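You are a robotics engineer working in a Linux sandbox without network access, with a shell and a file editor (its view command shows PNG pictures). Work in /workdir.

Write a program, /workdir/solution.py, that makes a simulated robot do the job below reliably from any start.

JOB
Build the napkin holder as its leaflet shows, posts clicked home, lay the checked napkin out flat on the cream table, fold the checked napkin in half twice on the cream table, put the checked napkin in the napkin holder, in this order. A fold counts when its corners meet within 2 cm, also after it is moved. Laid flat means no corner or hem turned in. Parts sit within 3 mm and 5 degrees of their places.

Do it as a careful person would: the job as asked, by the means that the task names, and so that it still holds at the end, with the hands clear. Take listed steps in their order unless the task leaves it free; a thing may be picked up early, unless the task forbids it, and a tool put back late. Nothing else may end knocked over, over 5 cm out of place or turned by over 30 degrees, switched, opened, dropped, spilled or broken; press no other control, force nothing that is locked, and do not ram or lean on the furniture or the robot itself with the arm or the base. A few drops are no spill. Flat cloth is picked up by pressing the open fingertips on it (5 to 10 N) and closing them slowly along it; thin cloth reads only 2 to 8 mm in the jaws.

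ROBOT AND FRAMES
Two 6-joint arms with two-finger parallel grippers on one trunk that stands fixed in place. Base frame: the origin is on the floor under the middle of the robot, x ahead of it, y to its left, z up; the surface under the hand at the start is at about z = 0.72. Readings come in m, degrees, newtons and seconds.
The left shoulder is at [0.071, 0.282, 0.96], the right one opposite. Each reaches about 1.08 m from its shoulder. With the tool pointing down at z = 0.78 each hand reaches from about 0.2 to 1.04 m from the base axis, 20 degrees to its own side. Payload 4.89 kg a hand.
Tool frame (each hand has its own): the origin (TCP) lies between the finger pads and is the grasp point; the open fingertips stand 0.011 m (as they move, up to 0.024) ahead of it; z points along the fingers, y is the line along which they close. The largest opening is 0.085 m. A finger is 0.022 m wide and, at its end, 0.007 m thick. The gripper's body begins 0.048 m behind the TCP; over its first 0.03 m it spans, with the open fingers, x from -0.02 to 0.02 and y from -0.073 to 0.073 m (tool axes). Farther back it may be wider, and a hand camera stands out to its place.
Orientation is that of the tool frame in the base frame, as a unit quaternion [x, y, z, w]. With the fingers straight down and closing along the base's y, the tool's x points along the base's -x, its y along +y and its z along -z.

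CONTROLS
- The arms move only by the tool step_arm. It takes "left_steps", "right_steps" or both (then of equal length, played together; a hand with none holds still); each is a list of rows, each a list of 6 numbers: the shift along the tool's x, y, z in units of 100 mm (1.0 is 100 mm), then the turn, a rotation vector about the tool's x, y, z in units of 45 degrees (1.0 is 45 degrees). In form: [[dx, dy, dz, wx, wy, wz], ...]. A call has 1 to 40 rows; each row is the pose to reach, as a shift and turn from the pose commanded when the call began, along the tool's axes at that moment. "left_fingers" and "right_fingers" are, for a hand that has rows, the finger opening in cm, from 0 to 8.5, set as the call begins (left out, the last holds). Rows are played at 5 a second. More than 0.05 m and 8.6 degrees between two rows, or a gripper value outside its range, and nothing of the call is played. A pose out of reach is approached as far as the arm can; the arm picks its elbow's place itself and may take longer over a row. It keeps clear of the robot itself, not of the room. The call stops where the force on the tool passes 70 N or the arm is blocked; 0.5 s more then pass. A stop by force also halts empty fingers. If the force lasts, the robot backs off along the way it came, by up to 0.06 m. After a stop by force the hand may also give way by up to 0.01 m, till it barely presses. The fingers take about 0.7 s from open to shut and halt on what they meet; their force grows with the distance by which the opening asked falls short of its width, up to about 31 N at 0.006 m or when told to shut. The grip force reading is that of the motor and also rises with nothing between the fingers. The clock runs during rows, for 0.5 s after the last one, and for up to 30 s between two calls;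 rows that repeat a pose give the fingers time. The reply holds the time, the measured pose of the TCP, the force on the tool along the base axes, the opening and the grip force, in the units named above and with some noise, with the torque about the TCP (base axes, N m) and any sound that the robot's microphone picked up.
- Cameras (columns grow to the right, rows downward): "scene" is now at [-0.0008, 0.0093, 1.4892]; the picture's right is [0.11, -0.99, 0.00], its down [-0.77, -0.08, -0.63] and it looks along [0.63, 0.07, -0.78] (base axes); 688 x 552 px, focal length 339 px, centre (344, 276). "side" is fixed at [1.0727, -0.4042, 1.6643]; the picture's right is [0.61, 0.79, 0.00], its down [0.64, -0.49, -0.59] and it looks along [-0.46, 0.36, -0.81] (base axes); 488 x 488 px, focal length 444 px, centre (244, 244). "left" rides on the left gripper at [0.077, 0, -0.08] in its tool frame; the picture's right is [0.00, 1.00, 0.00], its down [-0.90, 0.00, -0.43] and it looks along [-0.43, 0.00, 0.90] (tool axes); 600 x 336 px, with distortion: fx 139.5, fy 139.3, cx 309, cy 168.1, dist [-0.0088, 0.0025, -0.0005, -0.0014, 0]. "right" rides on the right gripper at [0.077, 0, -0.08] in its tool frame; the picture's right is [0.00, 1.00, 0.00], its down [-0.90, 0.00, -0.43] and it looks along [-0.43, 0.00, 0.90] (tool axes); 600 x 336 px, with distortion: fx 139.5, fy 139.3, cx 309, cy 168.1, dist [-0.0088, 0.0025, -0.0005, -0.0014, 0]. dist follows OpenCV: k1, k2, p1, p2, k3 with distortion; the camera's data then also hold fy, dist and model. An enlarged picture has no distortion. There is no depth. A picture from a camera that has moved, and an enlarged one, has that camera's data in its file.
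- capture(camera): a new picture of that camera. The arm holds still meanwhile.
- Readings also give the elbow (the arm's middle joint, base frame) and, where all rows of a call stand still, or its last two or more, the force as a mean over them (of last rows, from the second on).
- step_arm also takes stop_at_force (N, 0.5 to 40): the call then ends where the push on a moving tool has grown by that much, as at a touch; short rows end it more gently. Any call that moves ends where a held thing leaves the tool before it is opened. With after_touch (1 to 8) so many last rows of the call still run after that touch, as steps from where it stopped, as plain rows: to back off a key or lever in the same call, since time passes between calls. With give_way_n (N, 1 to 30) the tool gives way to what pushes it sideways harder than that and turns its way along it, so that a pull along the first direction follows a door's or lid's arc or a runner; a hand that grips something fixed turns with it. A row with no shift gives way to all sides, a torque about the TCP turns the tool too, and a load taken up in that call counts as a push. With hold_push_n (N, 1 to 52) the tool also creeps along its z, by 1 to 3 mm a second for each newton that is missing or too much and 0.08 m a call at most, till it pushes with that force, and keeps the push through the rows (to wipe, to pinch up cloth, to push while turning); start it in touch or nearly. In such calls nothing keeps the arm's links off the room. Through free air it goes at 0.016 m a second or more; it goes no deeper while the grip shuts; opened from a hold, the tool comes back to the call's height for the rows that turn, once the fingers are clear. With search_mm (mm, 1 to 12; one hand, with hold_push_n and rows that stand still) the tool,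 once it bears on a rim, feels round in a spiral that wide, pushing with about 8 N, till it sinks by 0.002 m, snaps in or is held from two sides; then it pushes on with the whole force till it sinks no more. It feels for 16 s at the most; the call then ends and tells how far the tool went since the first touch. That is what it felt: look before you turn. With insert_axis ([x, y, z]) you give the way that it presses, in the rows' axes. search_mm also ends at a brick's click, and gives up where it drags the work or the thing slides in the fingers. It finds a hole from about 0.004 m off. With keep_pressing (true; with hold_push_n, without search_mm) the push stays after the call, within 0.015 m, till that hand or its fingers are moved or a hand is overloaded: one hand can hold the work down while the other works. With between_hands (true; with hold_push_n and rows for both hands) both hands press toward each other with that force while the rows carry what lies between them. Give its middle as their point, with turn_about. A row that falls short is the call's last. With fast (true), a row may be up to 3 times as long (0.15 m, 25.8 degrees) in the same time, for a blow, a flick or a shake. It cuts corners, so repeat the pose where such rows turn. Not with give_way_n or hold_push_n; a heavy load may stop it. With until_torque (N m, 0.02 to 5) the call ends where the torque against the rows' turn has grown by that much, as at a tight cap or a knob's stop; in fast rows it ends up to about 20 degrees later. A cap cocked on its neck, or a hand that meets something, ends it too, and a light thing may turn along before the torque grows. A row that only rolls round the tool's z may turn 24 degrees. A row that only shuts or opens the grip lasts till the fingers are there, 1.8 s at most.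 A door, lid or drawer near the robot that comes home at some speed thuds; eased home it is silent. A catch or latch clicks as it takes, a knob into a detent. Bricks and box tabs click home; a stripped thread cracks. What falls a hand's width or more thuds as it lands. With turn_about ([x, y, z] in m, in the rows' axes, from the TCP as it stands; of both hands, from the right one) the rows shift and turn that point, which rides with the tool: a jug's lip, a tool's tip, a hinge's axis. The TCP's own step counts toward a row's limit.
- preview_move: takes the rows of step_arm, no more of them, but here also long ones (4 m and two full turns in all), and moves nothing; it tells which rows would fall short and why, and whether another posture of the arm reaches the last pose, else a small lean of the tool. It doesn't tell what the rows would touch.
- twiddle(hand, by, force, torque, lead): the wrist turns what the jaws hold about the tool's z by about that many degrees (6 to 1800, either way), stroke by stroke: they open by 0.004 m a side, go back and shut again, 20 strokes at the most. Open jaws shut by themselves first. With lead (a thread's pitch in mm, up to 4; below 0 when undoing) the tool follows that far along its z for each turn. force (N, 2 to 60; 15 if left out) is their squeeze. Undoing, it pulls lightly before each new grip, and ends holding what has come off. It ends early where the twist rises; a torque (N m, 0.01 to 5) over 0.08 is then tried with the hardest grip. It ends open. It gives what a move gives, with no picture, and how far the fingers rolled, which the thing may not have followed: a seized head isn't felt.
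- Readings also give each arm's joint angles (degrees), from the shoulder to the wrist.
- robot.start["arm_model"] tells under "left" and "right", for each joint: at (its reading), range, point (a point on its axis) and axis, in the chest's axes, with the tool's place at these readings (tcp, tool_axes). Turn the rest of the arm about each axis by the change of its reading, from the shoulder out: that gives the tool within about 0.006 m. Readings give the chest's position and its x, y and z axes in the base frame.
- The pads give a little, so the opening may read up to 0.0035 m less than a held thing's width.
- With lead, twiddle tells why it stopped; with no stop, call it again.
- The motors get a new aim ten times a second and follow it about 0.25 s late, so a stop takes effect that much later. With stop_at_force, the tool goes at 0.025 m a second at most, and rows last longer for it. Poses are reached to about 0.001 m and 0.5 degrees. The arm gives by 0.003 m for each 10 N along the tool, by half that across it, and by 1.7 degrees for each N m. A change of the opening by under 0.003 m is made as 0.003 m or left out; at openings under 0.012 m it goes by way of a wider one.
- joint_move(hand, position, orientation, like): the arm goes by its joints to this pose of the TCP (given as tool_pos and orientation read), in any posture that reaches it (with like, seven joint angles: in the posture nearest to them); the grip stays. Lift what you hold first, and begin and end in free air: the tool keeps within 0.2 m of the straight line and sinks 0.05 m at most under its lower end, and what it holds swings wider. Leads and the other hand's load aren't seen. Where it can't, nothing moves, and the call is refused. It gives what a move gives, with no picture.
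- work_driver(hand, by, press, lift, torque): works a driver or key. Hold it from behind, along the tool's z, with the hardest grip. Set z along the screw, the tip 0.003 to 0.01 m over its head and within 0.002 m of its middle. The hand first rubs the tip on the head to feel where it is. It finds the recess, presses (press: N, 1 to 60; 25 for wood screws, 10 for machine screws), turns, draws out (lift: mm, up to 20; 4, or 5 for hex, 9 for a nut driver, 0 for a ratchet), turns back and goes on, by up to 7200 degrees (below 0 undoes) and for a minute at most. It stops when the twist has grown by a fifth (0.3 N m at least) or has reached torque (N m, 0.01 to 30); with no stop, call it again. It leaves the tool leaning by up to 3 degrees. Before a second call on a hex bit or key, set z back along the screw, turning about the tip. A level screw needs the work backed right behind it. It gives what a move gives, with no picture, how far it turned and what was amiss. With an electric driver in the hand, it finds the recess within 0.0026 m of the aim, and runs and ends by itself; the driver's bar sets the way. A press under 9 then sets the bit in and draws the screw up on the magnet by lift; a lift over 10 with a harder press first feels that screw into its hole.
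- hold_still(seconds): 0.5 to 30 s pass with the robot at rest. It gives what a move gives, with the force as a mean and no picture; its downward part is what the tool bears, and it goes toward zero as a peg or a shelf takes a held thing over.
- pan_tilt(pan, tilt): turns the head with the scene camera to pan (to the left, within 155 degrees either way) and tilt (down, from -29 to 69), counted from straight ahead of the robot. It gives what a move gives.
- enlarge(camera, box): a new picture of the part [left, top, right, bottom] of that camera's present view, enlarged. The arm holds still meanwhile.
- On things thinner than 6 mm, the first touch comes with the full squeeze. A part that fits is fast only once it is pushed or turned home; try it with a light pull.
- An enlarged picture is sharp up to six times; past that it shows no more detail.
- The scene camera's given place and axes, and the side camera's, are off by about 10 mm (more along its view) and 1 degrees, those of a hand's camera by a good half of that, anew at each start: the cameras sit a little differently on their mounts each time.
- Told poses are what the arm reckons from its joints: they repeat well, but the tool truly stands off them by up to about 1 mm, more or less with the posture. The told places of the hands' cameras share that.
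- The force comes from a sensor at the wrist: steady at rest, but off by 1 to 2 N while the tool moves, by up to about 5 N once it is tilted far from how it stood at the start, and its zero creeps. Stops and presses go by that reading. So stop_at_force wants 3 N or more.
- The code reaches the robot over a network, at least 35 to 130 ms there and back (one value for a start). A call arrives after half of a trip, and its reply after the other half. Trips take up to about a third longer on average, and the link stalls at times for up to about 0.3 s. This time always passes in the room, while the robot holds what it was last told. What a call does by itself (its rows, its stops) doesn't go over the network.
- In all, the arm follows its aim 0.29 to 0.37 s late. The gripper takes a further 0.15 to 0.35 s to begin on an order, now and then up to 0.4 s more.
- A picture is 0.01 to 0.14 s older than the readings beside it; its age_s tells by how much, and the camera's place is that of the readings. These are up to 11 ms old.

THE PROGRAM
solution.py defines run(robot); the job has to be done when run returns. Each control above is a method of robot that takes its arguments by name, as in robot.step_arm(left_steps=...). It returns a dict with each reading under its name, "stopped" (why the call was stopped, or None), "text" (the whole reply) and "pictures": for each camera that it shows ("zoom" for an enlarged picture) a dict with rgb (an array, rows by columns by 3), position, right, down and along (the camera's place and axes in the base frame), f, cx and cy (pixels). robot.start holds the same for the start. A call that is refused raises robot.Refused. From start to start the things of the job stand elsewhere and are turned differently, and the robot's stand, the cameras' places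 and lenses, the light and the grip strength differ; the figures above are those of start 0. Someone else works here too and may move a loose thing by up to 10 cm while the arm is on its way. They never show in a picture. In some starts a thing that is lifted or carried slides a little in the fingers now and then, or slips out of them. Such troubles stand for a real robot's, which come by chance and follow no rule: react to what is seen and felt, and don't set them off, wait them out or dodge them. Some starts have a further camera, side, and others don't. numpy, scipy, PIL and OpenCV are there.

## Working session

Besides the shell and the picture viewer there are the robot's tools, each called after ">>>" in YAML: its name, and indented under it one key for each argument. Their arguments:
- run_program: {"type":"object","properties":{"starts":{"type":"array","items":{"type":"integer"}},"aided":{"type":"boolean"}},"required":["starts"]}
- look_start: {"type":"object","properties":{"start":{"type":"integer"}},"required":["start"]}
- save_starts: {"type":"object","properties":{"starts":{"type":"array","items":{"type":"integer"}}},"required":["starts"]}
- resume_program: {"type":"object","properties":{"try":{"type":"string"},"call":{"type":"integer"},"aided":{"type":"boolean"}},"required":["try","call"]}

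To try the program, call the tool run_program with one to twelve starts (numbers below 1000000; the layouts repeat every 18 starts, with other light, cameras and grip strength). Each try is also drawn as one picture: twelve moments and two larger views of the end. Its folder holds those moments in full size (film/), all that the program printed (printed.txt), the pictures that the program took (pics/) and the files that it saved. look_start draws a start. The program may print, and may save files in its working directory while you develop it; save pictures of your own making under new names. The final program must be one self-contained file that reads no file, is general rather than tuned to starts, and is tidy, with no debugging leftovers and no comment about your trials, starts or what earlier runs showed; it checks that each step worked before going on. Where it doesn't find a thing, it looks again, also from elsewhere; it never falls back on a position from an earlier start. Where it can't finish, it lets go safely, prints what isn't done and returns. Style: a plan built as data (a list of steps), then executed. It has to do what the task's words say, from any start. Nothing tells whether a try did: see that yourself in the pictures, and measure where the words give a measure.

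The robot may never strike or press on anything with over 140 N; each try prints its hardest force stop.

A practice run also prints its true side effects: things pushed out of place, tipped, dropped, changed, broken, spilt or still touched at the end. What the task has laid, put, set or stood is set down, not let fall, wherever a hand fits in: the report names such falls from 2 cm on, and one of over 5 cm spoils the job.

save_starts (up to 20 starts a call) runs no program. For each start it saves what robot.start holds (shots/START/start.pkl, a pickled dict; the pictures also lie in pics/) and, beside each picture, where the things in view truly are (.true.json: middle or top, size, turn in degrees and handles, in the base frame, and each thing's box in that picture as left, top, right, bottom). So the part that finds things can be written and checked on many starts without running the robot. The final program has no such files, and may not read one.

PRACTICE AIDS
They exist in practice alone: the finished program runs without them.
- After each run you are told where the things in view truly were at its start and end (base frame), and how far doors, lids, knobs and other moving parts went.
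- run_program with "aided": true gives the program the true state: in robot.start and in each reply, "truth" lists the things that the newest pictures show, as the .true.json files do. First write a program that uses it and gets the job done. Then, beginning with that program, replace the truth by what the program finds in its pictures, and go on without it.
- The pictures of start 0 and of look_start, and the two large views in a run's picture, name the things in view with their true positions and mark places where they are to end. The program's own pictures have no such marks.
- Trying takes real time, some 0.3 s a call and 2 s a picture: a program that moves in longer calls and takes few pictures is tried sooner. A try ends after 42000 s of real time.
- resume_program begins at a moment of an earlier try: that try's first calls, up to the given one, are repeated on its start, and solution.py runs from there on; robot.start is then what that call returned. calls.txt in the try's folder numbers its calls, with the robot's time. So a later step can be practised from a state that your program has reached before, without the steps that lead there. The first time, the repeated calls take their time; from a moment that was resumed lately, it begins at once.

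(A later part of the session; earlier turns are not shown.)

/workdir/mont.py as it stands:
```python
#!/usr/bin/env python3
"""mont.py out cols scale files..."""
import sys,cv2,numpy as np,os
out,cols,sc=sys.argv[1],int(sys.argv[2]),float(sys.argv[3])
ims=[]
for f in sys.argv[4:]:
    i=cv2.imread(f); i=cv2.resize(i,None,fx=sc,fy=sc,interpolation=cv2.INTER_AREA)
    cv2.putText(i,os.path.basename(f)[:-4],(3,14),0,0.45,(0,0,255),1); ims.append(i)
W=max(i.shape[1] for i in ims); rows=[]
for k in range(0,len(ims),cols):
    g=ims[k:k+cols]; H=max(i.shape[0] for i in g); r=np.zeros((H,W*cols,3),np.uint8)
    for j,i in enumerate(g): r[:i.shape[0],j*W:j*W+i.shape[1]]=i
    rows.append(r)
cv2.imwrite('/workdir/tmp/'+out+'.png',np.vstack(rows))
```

```bash
cd /workdir && cat src/hands.py src/outline.py src/room.py
```

```text
# ---------------------------------------------------------------- hands on cloth

AHEAD, LEFT = vec(1, 0, 0), vec(0, 1, 0)
SIDES = {"left": 1, "right": -1}
PUSH = 6


def look_down(bench, middle, distance, half=None):
    """A picture from as straight above the place as either hand's camera can get."""
    options, blocks = [], bench.blocks()
    for hand, yaw, lean in itertools.product(HANDS, (0, 90, -90, 170, -170), range(0, 60, 10)):
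        root = bench.rig.arms[hand].root
        axes = turn(direction(heading(middle - root) - 90), lean) @ facing(yaw)
        tool = bench.eyes[hand].aim(middle, distance, axes, 0.07)
        if bench.room(hand, tool, 0.085, blocks) > 0.02:
            options.append((lean + abs(yaw) / 40 + 3 * norm(middle - root), hand, tool))
    if not options:
        raise Trouble("no camera gets over that place")
    _, hand, tool = min(options, key=lambda option: option[0])
    bench.take_over(hand)
    bench.travel(hand, tool, fingers=0.085)
    return bench.eyes[hand].look(None if half is None else area(middle, half, 0))


def on_holder(bench, points, margin):
    return np.abs(apply(np.linalg.inv(bench.holder), points)[..., :2]).max(-1) < SLAB.half[0] + margin


def see_napkin(bench):
    """The napkin's outline on the table; where it is not all in view, the camera follows it or searches."""
    places = [bench.spot + LEFT * y for y in (0, 0.3, -0.3, -0.6)]
    middle, distance = bench.napkin if bench.napkin is not None else places[1], 0.46

    def allowed(points):
        hidden = (points[..., 0] > bench.back + 0.01) & (points[..., 1] < bench.back_end - 0.03)
        return (inside(bench.table, points) > -0.02) & ~on_holder(bench, points, 0.005) & ~hidden

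    for _ in range(6):
        view = look_down(bench, middle, distance, 0.55 * distance)
        napkin, whole = trace(view, middle, allowed)
        dbg_cloth(bench, view, napkin, whole)
        if whole and norm(napkin.middle - middle) < 0.12:
            bench.napkin = at_height(napkin.middle, TABLE)
            return napkin
        if napkin is None and not places:
            break
        middle = places.pop(0) if napkin is None else at_height(napkin.middle, TABLE)
        distance = min(distance + 0.04, 0.56)
    raise Trouble("the napkin does not show on the table")


def touching(point, axes, opening=0.0):
    """The tool pose whose fingertips stand over the point, with their lowest edge at its height."""
    drop = 0.011 * abs(axes[2, 0]) + (opening / 2 + 0.007) * abs(axes[2, 1])
    return pose(point + UP * drop - axes[:, 2] * tip_reach(opening), axes)


def leaning(way, degrees):
    """The turn that swings the fingertips back against that way."""
    return turn(direction(heading(way) + 90), degrees)


def fingertips(bench, hand):
    return apply(bench.rig.tool(hand), UP * tip_reach(bench.rig.opening(hand)))


def reaching(bench, hand, point, axes, opening=0.0, most=60):
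    """Like touching, with the tool swung out of these axes as little as the arm needs, by `most` degrees at most."""
    arm, tools = bench.rig.arms[hand], []
    pivot = direction(heading(point - arm.root) - 90)
    for swing in (swing for swing in (0, 10, -10, 20, -20, 30, 40, 50, 60) if swing <= most):
        tools.append(touching(point, turn(pivot, swing) @ axes, opening))
        if arm.margin(tools[-1]) > 10:
            return tools[-1]
    return max(tools, key=arm.margin)


def contacts(bench, hand, point, across, opening):
    """The poses, cheapest first with their cost, that put both fingertips on the table about the point, to close
    along `across`."""
    found, arm, blocks = [], bench.rig.arms[hand], bench.blocks()[1:]
    for side, tilt in itertools.product((90, -90), (0, 8, -8, 15, -15, 28, -28, 40, -40)):
        axes = facing(heading(across) + side, tilt)
        tool = touching(at_height(point - axes[:, 0] * 0.011 * np.sign(tilt), TABLE), axes, opening)
        if all(bench.room(hand, shifted(tool, shift), 0.06, blocks) > 0 for shift in (across * 0.03, -across * 0.03, UP * 0.1)):
            found.append((abs(tilt) / 20 + (arm.yaw(tool) / 250) ** 2 + max(0, 12 - arm.margin(tool)) / 8, tool))
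    return sorted(found, key=lambda contact: contact[0])


def apart(bench, tools):
    """The least distance between the two hands and arms in these poses."""
    balls, own = [], hand_balls(0.06)
    for hand, tool in tools.items():
        joints = bench.rig.arms[hand].solve(tool)[1]
        links = np.linspace(joints[:-1], joints[1:], 5).reshape(-1, 3)
        balls.append(np.r_[np.c_[apply(tool, own[:, :3]), own[:, 3]], np.c_[links, np.full(len(links), 0.062)]])
    first, second = balls[0][:, None], balls[1]
    return (np.linalg.norm((first - second)[..., :3], axis=2) - (first + second)[..., 3]).min()


def passes(bench, start, stops, blocks):
    """Can the hands go on from the start through the stops, each a pose by hand, without winding a wrist round?"""
    arms, legs = bench.rig.arms, []
    for stop in stops:
        for hand, tool in stop.items():
            if arms[hand].margin(tool) < 6 or abs(arms[hand].yaw(tool) - arms[hand].yaw(start[hand])) > 100:
                return False
            if bench.room(hand, tool, 0.02, blocks[1:] if apply(tool, UP * TIP)[2] < TABLE + 0.02 else blocks) < 0.001:
                return False
            legs.append((hand, start[hand], tool))
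        if len(stop) == 2 and apart(bench, stop) < 0.004:
            return False
        start = stop
    return all(bench.room(hand, arms[hand].line(begin, end)[0](0.5), 0.02, blocks[1:]) > 0 for hand, begin, end in legs)


def both_contacts(bench, options, drags, count=4):
    """The cheapest pairs of the two hands' contacts, as (cost, tools), in which they stay apart while they shut."""
    found = {}
    for left, right in sorted(itertools.product(*(contact[:14] for contact in options)), key=lambda pair: pair[0][0] + pair[1][0]):
        tools = dict(zip(HANDS, (left[1], right[1])))
        sides = tuple(tool[:3, 1] @ contact[0][1][:3, 1] > 0 for tool, contact in zip(tools.values(), options))
        if sides not in found and all(apart(bench, {hand: shifted(tools[hand], drag * share) for hand, drag in zip(HANDS, drags)}) > 0.012
                                      for share in (1, 0)):
            found[sides] = left[0] + right[0], tools
    return list(found.values())[:count]


def held_line(tools):
    """The middle, on the table, between the shut fingertips, and the way from there to those of the first hand."""
    tips = [at_height(apply(tool, UP * TIP), TABLE) for tool in tools.values()]
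    return (tips[0] + tips[-1]) / 2, (tips[0] - tips[-1]) / 2


def swung(bench, tools, place, spin, way, lean, spread=0.0):
    """The hands moved as one to that place: turned about the vertical by `spin`, leaned, and each by `spread` farther
    from the other."""
    half = held_line(tools)[1]
    half = turn(UP, spin) @ (half + unit(half) * spread)
    return {hand: reaching(bench, hand, place + half * SIDES[hand], leaning(way, lean) @ turn(UP, spin) @ tool[:3, :3], most=20)
            for hand, tool in tools.items()}


def hover(bench, tools, opening):
    """Bring one hand or both to 0.1 m over these poses; two hands come in together, each from its own side."""
    rig, blocks = bench.rig, bench.blocks()
    above = {hand: shifted(tool, UP * 0.1) for hand, tool in tools.items()}
    if len(tools) == 1:
        bench.take_over(*tools)
        return bench.travel(*next(iter(above.items())), fingers=opening)
    for hand in sorted(HANDS, key=lambda hand: abs(rig.place(hand)[1])):
        aside = (shifted(above[hand], (LEFT * SIDES[hand] + UP / 3) * y) for y in (0.12, 0.08, 0.04))
        bench.travel(hand, next((tool for tool in aside if bench.room(hand, tool, opening, blocks) > 0.005), above[hand]), fingers=opening)
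    glide(bench, [above], 0.15)


def check_unmoved(bench, hand, napkin):
    """Make sure, from close by, that the napkin still lies as it was seen."""
    view, rim = bench.eyes[hand].look(napkin.rim), napkin.rim[::5]
    rim = rim[np.linalg.norm(rim - fingertips(bench, hand), axis=1) < 0.22]
    inward = np.array([unit(napkin.middle - point) for point in rim])
    within, beyond = blueness(view, rim + inward * 0.018), blueness(view, rim - inward * 0.022)
    wrong = np.sum(within < 0.1) + np.sum(beyond > 0.35)
    note('unmoved', wrong, np.isfinite(within).sum())
    if wrong > 0.25 * np.isfinite(within).sum() + 2:
        raise Trouble("the napkin is no longer where it was")


def press_on(bench, tools, push):
    """Lower the fingertips from above these poses till they press on the cloth."""
    rig = bench.rig
    rig.follow({hand: [shifted(tool, UP * 0.025)] for hand, tool in tools.items()}, speed=0.12)
    rig.follow({hand: [shifted(tool, UP * 0.002)] for hand, tool in tools.items()}, speed=0.025, stop_at_force=6)
    rig.stay(list(tools), 4, hold_push_n=push)


def holding(bench, hand):
    return 0.0007 < bench.rig.opening(hand) < 0.018


def pinch(bench, tools, drags, push=PUSH):
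    """Pinch the cloth up; while it shuts, each hand moves by its drag."""
    rig = bench.rig
    press_on(bench, tools, push)
    longest = max(norm(drag) for drag in drags.values())
    rig.follow({hand: [shifted(rig.tool(hand), drags[hand])] for hand in tools}, speed=max(longest / 4, 0.001),
               rest=1 if longest else 4, fingers=0.008, hold_push_n=push)
    # The fingers shut tight only once they no longer bear hard on the table.
    rig.follow({hand: [shifted(rig.tool(hand), UP * 0.00065 * max(rig.force(hand)[2] - 1.5, push - 2))] for hand in tools}, rest=4, fingers=0)
    note('pinch', [(rig.opening(hand), rig.state[hand + '_gripper_force']) for hand in tools])
    if not all(holding(bench, hand) for hand in tools):
        raise Trouble("the fingers did not catch the cloth")


def release(bench, opening, stops):
    """Open the fingers and draw them off the cloth through the stops."""
    bench.rig.stay(list(stops[0]), 4, fingers=opening)
    bench.rig.follow({hand: [stop[hand] for stop in stops] for hand in stops[0]}, speed=0.1)


def glide(bench, stops, speed, **options):
    """Move through the stops, each a tool pose by hand, and make sure that the hands arrive."""
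    reply = bench.rig.follow({hand: [stop[hand] for stop in stops] for hand in stops[0]}, speed=speed, **options)
    if reply["stopped"] or any(norm(bench.rig.place(hand) - tool[:3, 3]) > 0.01 for hand, tool in stops[-1].items()):
        raise Trouble(f"the hands did not get there: {reply['stopped']}")


def carry(bench, stops, speed):
    """Move the cloth through the stops."""
    glide(bench, stops, speed)
    if not all(holding(bench, hand) for hand in stops[0]):
        raise Trouble("the cloth has slipped from the fingers")


def present(bench, hands):
    return {hand: bench.rig.tool(hand) for hand in hands}


def draw_taut(bench, most):
    """Move the hands apart, each by `most` at most, till the cloth pulls; tells how far each is to stay out."""
    before = held_line(present(bench, HANDS))[1]
    bench.rig.follow({hand: [shifted(bench.rig.tool(hand), unit(before) * side * most)] for hand, side in SIDES.items()},
                     speed=0.025, stop_at_force=3)
    after = held_line(present(bench, HANDS))[1]
    note('span', round(2 * norm(before), 3), round(2 * norm(after), 3))
    return max(0.0, norm(after) - norm(before) - 0.003)


def free_hands(bench):
    """Lay whatever cloth the hands still hold on the free spot, let go and draw the hands back."""
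    rig = bench.rig
    hands = [hand for hand in HANDS if holding(bench, hand)]
    if hands and max(fingertips(bench, hand)[2] for hand in hands) < TABLE + 0.07:
        rig.stay(hands, 4, fingers=0.025)
        hands = []
    if hands:
        tools = present(bench, hands)
        middle, half = held_line(tools)
        height = max(fingertips(bench, hand)[2] for hand in hands) - TABLE + 0.05
        for place in (middle + UP * height, bench.spot + UP * height, bench.spot + UP * 0.03):
            rig.follow({hand: [reaching(bench, hand, place + half * SIDES[hand], facing(rig.arms[hand].yaw(tool)))]
                        for hand, tool in tools.items()}, speed=0.15)
        release(bench, 0.06, [{hand: shifted(rig.tool(hand), UP * 0.12) for hand in hands}])
        bench.napkin, bench.trail = bench.spot, None
    for hand in sorted(HANDS, key=lambda hand: rig.place(hand)[0]):
        if rig.place(hand)[2] < TABLE + 0.15:
            rig.nudge(hand, UP * 0.04 - rig.tool(hand)[:3, 2] * 0.04, speed=0.1)
        bench.park(hand)


# ---------------------------------------------------------------- the napkin's outline

SIDE, CHECK, BLUR = 0.331, 0.083, 0.0035
Tip = collections.namedtuple("Tip", "place out angle")


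class Outline:
    """The napkin as it lies, seen from above: `mask` and `stripes` are maps on the plan."""

    def __init__(self, plan, mask, stripes):
        contours, _ = cv2.findContours(mask.astype(np.uint8), cv2.RETR_EXTERNAL, cv2.CHAIN_APPROX_NONE)
        rim = ndimage.gaussian_filter1d(plan.places(max(contours, key=len)[:, 0, ::-1]), 1.0, axis=0, mode="wrap")
        along = np.cumsum(np.linalg.norm(rim - np.roll(rim, 1, 0), axis=1))
        self.rim = np.column_stack([np.interp(np.arange(along[0], along[-1], 0.002), along, v) for v in rim.T])
        self.plan, self.mask, self.stripes = plan, mask, stripes & mask
        self.middle = plan.places(np.argwhere(mask).mean(0))
        self.share = mask.sum() * plan.cell ** 2 / SIDE ** 2
        self.depths = (ndimage.distance_transform_edt(mask) - ndimage.distance_transform_edt(~mask)) * plan.cell

    def depth(self, points):
        """How far the points lie inside the outline."""
        return ndimage.map_coordinates(self.depths, self.plan.cells(np.atleast_2d(points)).T, order=1, mode="nearest")

    def edge(self, point, way):
        """Where the cloth ends on the way from the point."""
        ray = point + np.outer(np.arange(0, SIDE, 0.001), unit(way))
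        return ray[np.argmax(self.depth(ray) < 0)] - unit(way) * BLUR

    def tip(self, way):
        """The outline's farthest point that way, the way in which it points and its angle."""
        place, cloth = self.rim[np.argmax(self.rim @ way)], self.plan.places(np.argwhere(self.mask))
        near = cloth[np.linalg.norm(cloth - place, axis=1) < 0.06]
        out = unit(place - near.mean(0))
        return Tip(place - out * BLUR, out, len(near) * self.plan.cell ** 2 / (np.pi * 0.06 ** 2) * 360)

    def band(self, angle):
        """The middle of the napkin along that heading if its hems ran across it, and how well the stripes agree."""
        normal = direction(angle)
        rim = (self.rim - self.middle) @ normal
        stripes = (self.plan.places(np.argwhere(self.stripes)) - self.middle) @ normal
        spare = (SIDE - np.ptp(rim)) / 2
        middles = (rim.max() + rim.min()) / 2 + np.linspace(-1, 1, 41) * max(spare, 0)

        def near(values, line):
            return np.exp(-((values - middles[:, None] - line) / 0.005) ** 2).sum(1)

        scores = sum(near(stripes, k * CHECK) for k in (-1, 0, 1)) + sum(near(rim, k * SIDE / 2) for k in (-1, 1))
        return scores.max() * ramp(spare, -0.02, -0.003), angle, middles[scores.argmax()]

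    def corners(self):
        """Where the four corners would be, in turn, if nothing were turned in."""
        first = max(self.band(angle) for angle in np.arange(0, 180, 1.5))
        first = max(self.band(first[1] + angle) for angle in np.arange(-1, 1.1, 0.5))
        second = max(self.band(first[1] + 90 + angle) for angle in np.arange(-8, 8.1, 0.5))
        normals = np.array([direction(first[1]), direction(second[1]), UP])
        return np.array([self.middle + np.linalg.solve(normals, (first[2] + a * SIDE / 2, second[2] + b * SIDE / 2, 0))
                         for a, b in ((1, 1), (-1, 1), (-1, -1), (1, -1))])

    def gaps(self):
        """Points along the hems' proper places, corners first, as (distance from the cloth, point, way out)."""
        centre, found = self.corners.mean(0), []
        for share, (corner, following) in itertools.product(np.arange(8) / 8, zip(self.corners, np.roll(self.corners, -1, 0))):
            point = corner + share * (following - corner)
            out = unit((corner + following) / 2 - centre) if share else unit(corner - centre)
            nearest = self.rim[np.linalg.norm(self.rim - point, axis=1).argmin()]
            found.append((-self.depth(point)[0], point, unit(out * 0.008 + point - nearest)))
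        return found

    @property
    def flat(self):
        return self.share > 0.95 and max(gap for gap, _, _ in self.gaps()) < 0.012

    def box(self):
        """The middle of the smallest rectangle around the outline and its two sides as vectors, the longer first."""
        corners = self.plan.places(cv2.boxPoints(cv2.minAreaRect(self.plan.cells(self.rim).astype(np.float32))))
        return corners.mean(0), *sorted((corners[1] - corners[0], corners[2] - corners[1]), key=norm, reverse=True)

    def measures(self, length, width):
        """Is it a rectangle of about that size?"""
        _, long, short = self.box()
        return (-0.022 < norm(long) - length < 0.02 and -0.022 < norm(short) - width < 0.02
                and self.share * SIDE ** 2 > 0.85 * norm(long) * norm(short))


def blueness(view, points):
    """How much bluer than the table the points look; NaN where they are out of the picture or behind the fingers."""
    red, _, blue = untinted(view)
    rays = (points - view.place) @ view.fingers[0][1][:3, :3]
    return np.where(-rays[..., 0] < 0.65 * rays[..., 2], view.sample(view.project(points), blue - red), np.nan)


def trace(view, middle, allowed, height=TABLE):
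    """The napkin's outline, or None, and whether all of it shows. `allowed` tells at which points it may lie."""
    plan = Plan(middle, 0.45, 0.002, height + 0.003)
    places = plan.grid()
    blue = blueness(view, places)
    shown = np.isfinite(blue)
    blue = np.where(shown & allowed(places), blue, 0)
    core = ndimage.binary_opening(blue > 0.42, iterations=2)
    labels, count = ndimage.label(ndimage.binary_dilation(core, iterations=5))
    if not count:
        return None, False
    near = labels == 1 + ndimage.sum(core, labels, range(1, count + 1)).argmax()
    mask = ndimage.binary_fill_holes(ndimage.binary_closing(near & (blue > 0.15), iterations=2))
    mask = ndimage.binary_opening(mask)
    if mask.sum() * plan.cell ** 2 < 0.004:
        return None, False
    red = plan.draw(view, view.logs[..., 0])
    stripes = cv2.morphologyEx(np.nan_to_num(red), cv2.MORPH_TOPHAT, np.ones((7, 7))) > 0.25
    return Outline(plan, mask, stripes), bool(ndimage.binary_erosion(shown, iterations=3)[mask].all())


# ---------------------------------------------------------------- a place for the napkin

def bare_cells(view, plan):
    """Where the view shows smooth table or the napkin."""
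    maps = colour_maps(view)
    grain = np.hypot(*np.gradient(cv2.GaussianBlur(view.logs[..., 1], (0, 0), 0.8)))
    napkin = ndimage.binary_opening(plan.draw(view, maps["napkin"]) > 0.5, iterations=2)
    smooth = plan.draw(view, maps["table"] * ramp(grain, 0.05, 0.025)) > 0.5
    return ndimage.binary_opening(smooth | ndimage.binary_dilation(napkin, iterations=10), np.ones((13, 13)))


def survey(bench):
    """Find how far the things behind the holder reach; tells how far the holder can slide to the right."""
    holder = bench.holder[:3, 3]
    plan = Plan(holder, 0.9, 0.005)
    places = plan.grid()
    free = on_holder(bench, places, 0.035)
    for y in (-0.35, 0, 0.4):
        view = look_down(bench, at_height(holder + LEFT * y, TABLE), 0.5)
        free |= bare_cells(view, plan)
        dbg(view, 'map')
    taken = ~ndimage.binary_closing(free, iterations=3) & (inside(bench.table, places) > 0.04)
    taken = places[ndimage.binary_opening(taken, np.ones((5, 5)))] - holder
    behind = taken[(taken[:, 0] > 0.12) & (taken[:, 0] < 0.26) & (np.abs(taken[:, 1]) < 0.45)] + holder
    if len(behind):
        bench.back, bench.back_end = max(bench.back, behind[:, 0].min()), behind[:, 1].max() + 0.02
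    beside = taken[(np.abs(taken[:, 0]) < 0.1) & (taken[:, 1] < 0)]
    return min(0.45, -beside[:, 1].max(initial=-1) - SLAB.half[0] - 0.02)


def leeway(points, blocks):
    """How far the points on the table stay from the blocks."""
    return room_around(np.c_[points[:, :2], np.full(len(points), TABLE + 0.01), np.zeros(len(points))], blocks)


def clearance(bench, points, blocks):
    """How far the points on the table stay from its edge and from the blocks."""
    return min(inside(bench.table, points).min(), leeway(points, blocks))


def rim_of(middle, along, length, width):
    """Points round a rectangle whose length lies along that way."""
    spots = np.array([(a, b) for a in (-0.5, 0, 0.5) for b in (-0.5, 0, 0.5)])
    return middle + spots @ (along * length, np.cross(UP, along) * width)


def strain(bench, spot):
    """How awkward it is for the arms to work on a napkin that is spread out about the spot."""
    total = 0.0
    for hand, side in SIDES.items():
        near, far = (norm(at_height(spot + vec(x, side * SIDE / 2, 0) - bench.rig.arms[hand].root, 0))
                     for x in (-SIDE / 2, SIDE / 2))
        total += (max(0, far - 0.8) / 0.1) ** 2 + (max(0, 0.45 - near) / 0.07) ** 2
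    return total + (max(0, 0.57 - spot[0]) / 0.06) ** 2 + (max(0, abs(spot[1]) - 0.05) / 0.12) ** 2


def make_room(bench):
    """Choose a free spot for the napkin that both hands reach, and slide the holder to the right of it."""
    bench.heap = None
    check_holder(bench)
    run, holder, blocks = survey(bench), bench.holder[:3, 3], bench.fixtures()[1:]

    def cost(spot):
        shift = max(0, holder[1] - spot[1] + 0.43)
        spare = clearance(bench, rim_of(spot, AHEAD, SIDE, SIDE + 0.08), blocks)
        if spare < 0.01 or shift > run + 0.07:
            return np.inf
        return strain(bench, spot) + shift + 20 * max(0, shift - run) + 40 * max(0, 0.035 - spare)

    bench.spot = min(Plan(holder, 0.6, 0.015).grid().reshape(-1, 3), key=cost)
    if cost(bench.spot) == np.inf:
        raise Trouble("there is no room on the table for the napkin")
    shift = min(run, holder[1] - bench.spot[1] + 0.43)
    note('room', bench.spot, 'run', run, 'shift', shift, 'back', bench.back, bench.back_end, 'holder', holder)
    if shift > 0.025:
        pull_holder(bench, RIGHT_SLAT, -LEFT * shift - AHEAD * min(0.03, shift / 4))
```

```bash
cd /workdir && ./mont.py out 9 0.42 runs/059_start5[5789]/c*.jpg; ls runs/059_start55
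```

```text
c067.jpg
c068.jpg
c069.jpg
c070.jpg
c071.jpg
c072.jpg
c073.jpg
c074.jpg
calls.txt
d001_holder.jpg
d001_holder.pkl
d002_stock.jpg
d002_stock.pkl
d003_pick.jpg
d003_pick.pkl
d004_held.jpg
d004_held.pkl
d005_held.jpg
d005_held.pkl
d006_holder.jpg
d006_holder.pkl
d007_held.jpg
d007_held.pkl
d008_holder.jpg
d008_holder.pkl
d009_held.jpg
d009_held.pkl
d010_pick.jpg
d010_pick.pkl
d011_held.jpg
d011_held.pkl
d012_held.jpg
d012_held.pkl
d013_holder.jpg
d013_holder.pkl
d014_held.jpg
d014_held.pkl
d015_holder.jpg
d015_holder.pkl
d016_pick.jpg
d016_pick.pkl
d017_held.jpg
d017_held.pkl
d018_holder.jpg
d018_holder.pkl
d019_stock.jpg
d019_stock.pkl
d020_pick.jpg
d020_pick.pkl
d021_held.jpg
d021_held.pkl
d022_held.jpg
d022_held.pkl
d023_holder.jpg
d023_holder.pkl
d024_held.jpg
d024_held.pkl
d025_holder.jpg
d025_holder.pkl
d026_held.jpg
d026_held.pkl
d027_pick.jpg
d027_pick.pkl
d028_held.jpg
d028_held.pkl
d029_held.jpg
d029_held.pkl
d030_pick.jpg
d030_pick.pkl
d031_held.jpg
d031_held.pkl
d032_held.jpg
d032_held.pkl
d033_holder.jpg
d033_holder.pkl
d034_held.jpg
d034_held.pkl
d035_holder.jpg
d035_holder.pkl
d036_held.jpg
d036_held.pkl
d037_pick.jpg
d037_pick.pkl
d038_held.jpg
d038_held.pkl
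d039_held.jpg
d039_held.pkl
d040_holder.jpg
d040_holder.pkl
d041_held.jpg
d041_held.pkl
d042_holder.jpg
d042_holder.pkl
d043_pick.jpg
d043_pick.pkl
d044_held.jpg
d044_held.pkl
d045_held.jpg
d045_held.pkl
d046_holder.jpg
d046_holder.pkl
d047_held.jpg
d047_held.pkl
d048_holder.jpg
d048_holder.pkl
d049_pick.jpg
d049_pick.pkl
d050_held.jpg
d050_held.pkl
d051_held.jpg
d051_held.pkl
d052_holder.jpg
d052_holder.pkl
d053_held.jpg
d053_held.pkl
d054_holder.jpg
d054_holder.pkl
d055_pick.jpg
d055_pick.pkl
d056_held.jpg
d056_held.pkl
d057_held.jpg
d057_held.pkl
d058_holder.jpg
d058_holder.pkl
d059_held.jpg
d059_held.pkl
d060_holder.jpg
d060_holder.pkl
d061_holder.jpg
d061_holder.pkl
d062_map.jpg
d062_map.pkl
d063_map.jpg
d063_map.pkl
d064_map.jpg
d064_map.pkl
d065_holder.jpg
d065_holder.pkl
d066_holder.jpg
d066_holder.pkl
d067_cloth.pkl
d067_state.pk
d068_cloth.pkl
d068_state.pk
d069_cloth.pkl
d069_state.pk
d070_cloth.pkl
d070_state.pk
d071_cloth.pkl
d071_state.pk
d072_cloth.pkl
d072_state.pk
d073_cloth.pkl
d073_state.pk
d074_cloth.pkl
d074_state.pk
film
film.png
log.txt
pics
printed.txt
s331s_hang.jpg
s333_hang.png
s351s_hang.jpg
s352_hang.png
s354l_laid.jpg
s355r_laid.jpg
s372s_hang.jpg
s373_hang.png
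s375l_laid.jpg
s376r_laid.jpg
s393s_hang.jpg
s394_hang.png
s396l_laid.jpg
s397r_laid.jpg
s414s_hang.jpg
s415_hang.png
s417l_laid.jpg
s418r_laid.jpg
solution.py
```

View /workdir/tmp/out.png

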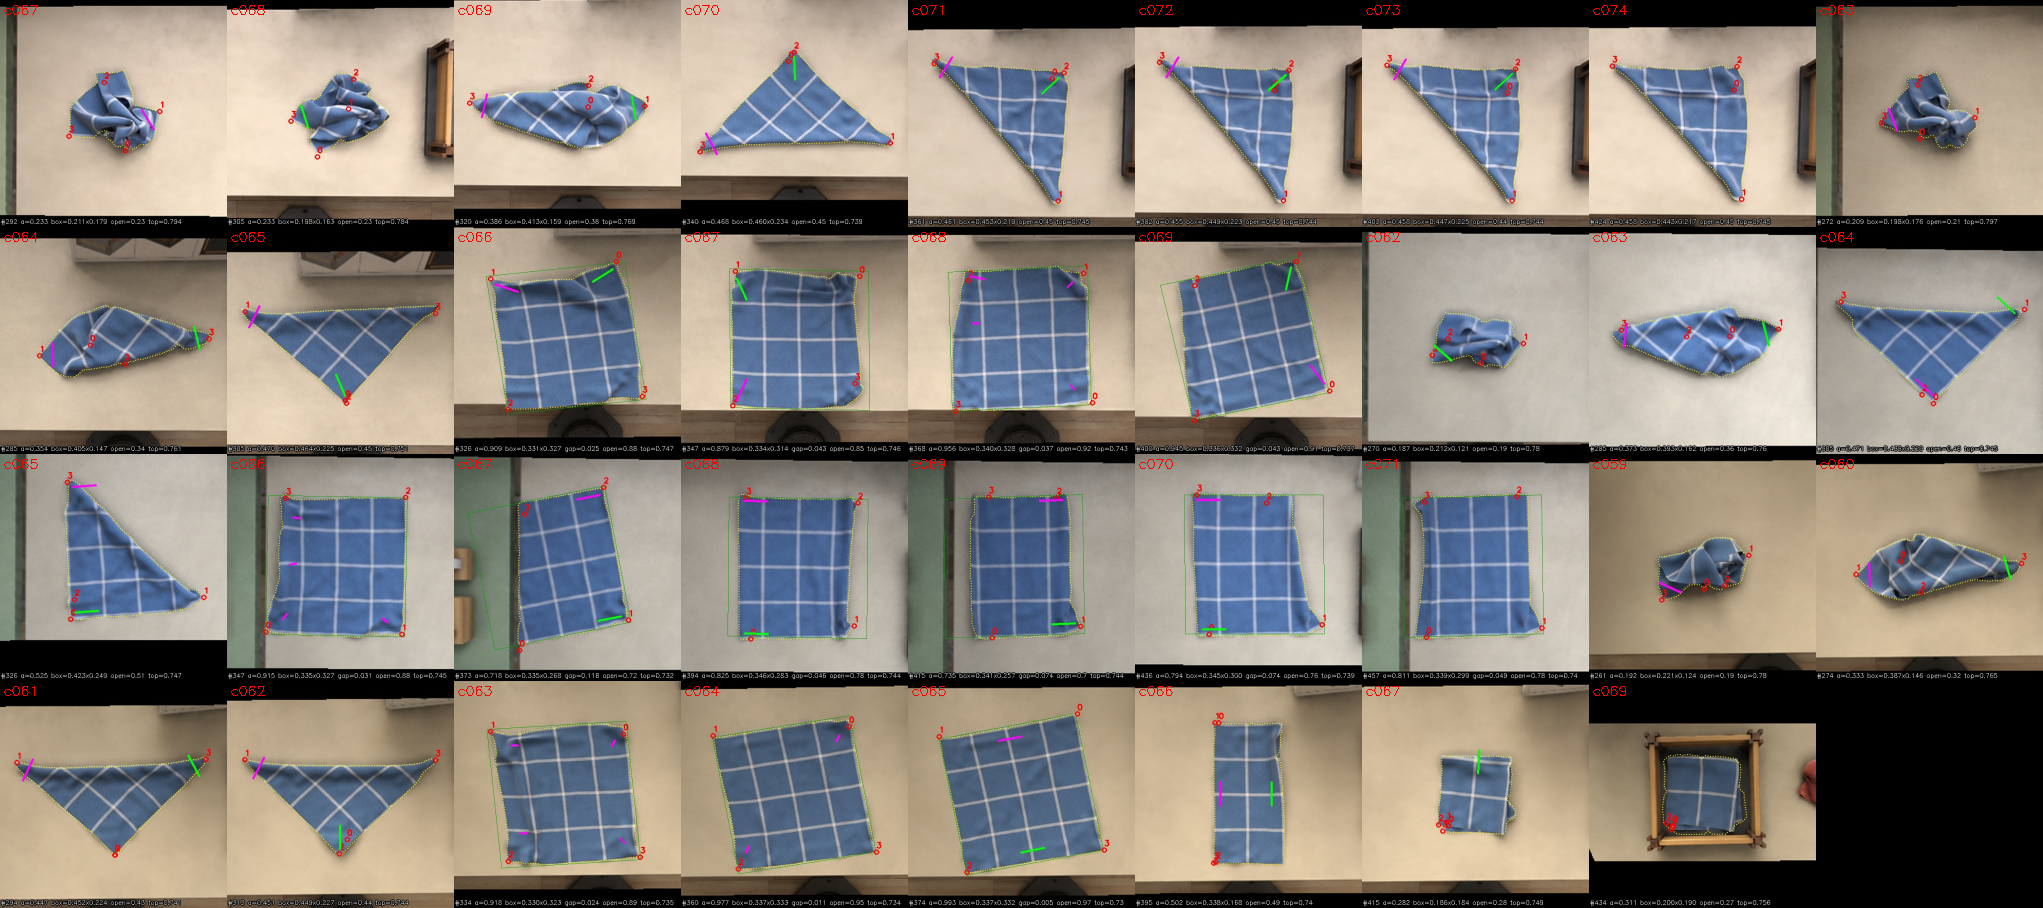

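```bash
cd /workdir && ./mont.py out 10 0.42 runs/059_start{54,61,63,64,65,70}/c0*.jpg
```

```text
(no output)
```

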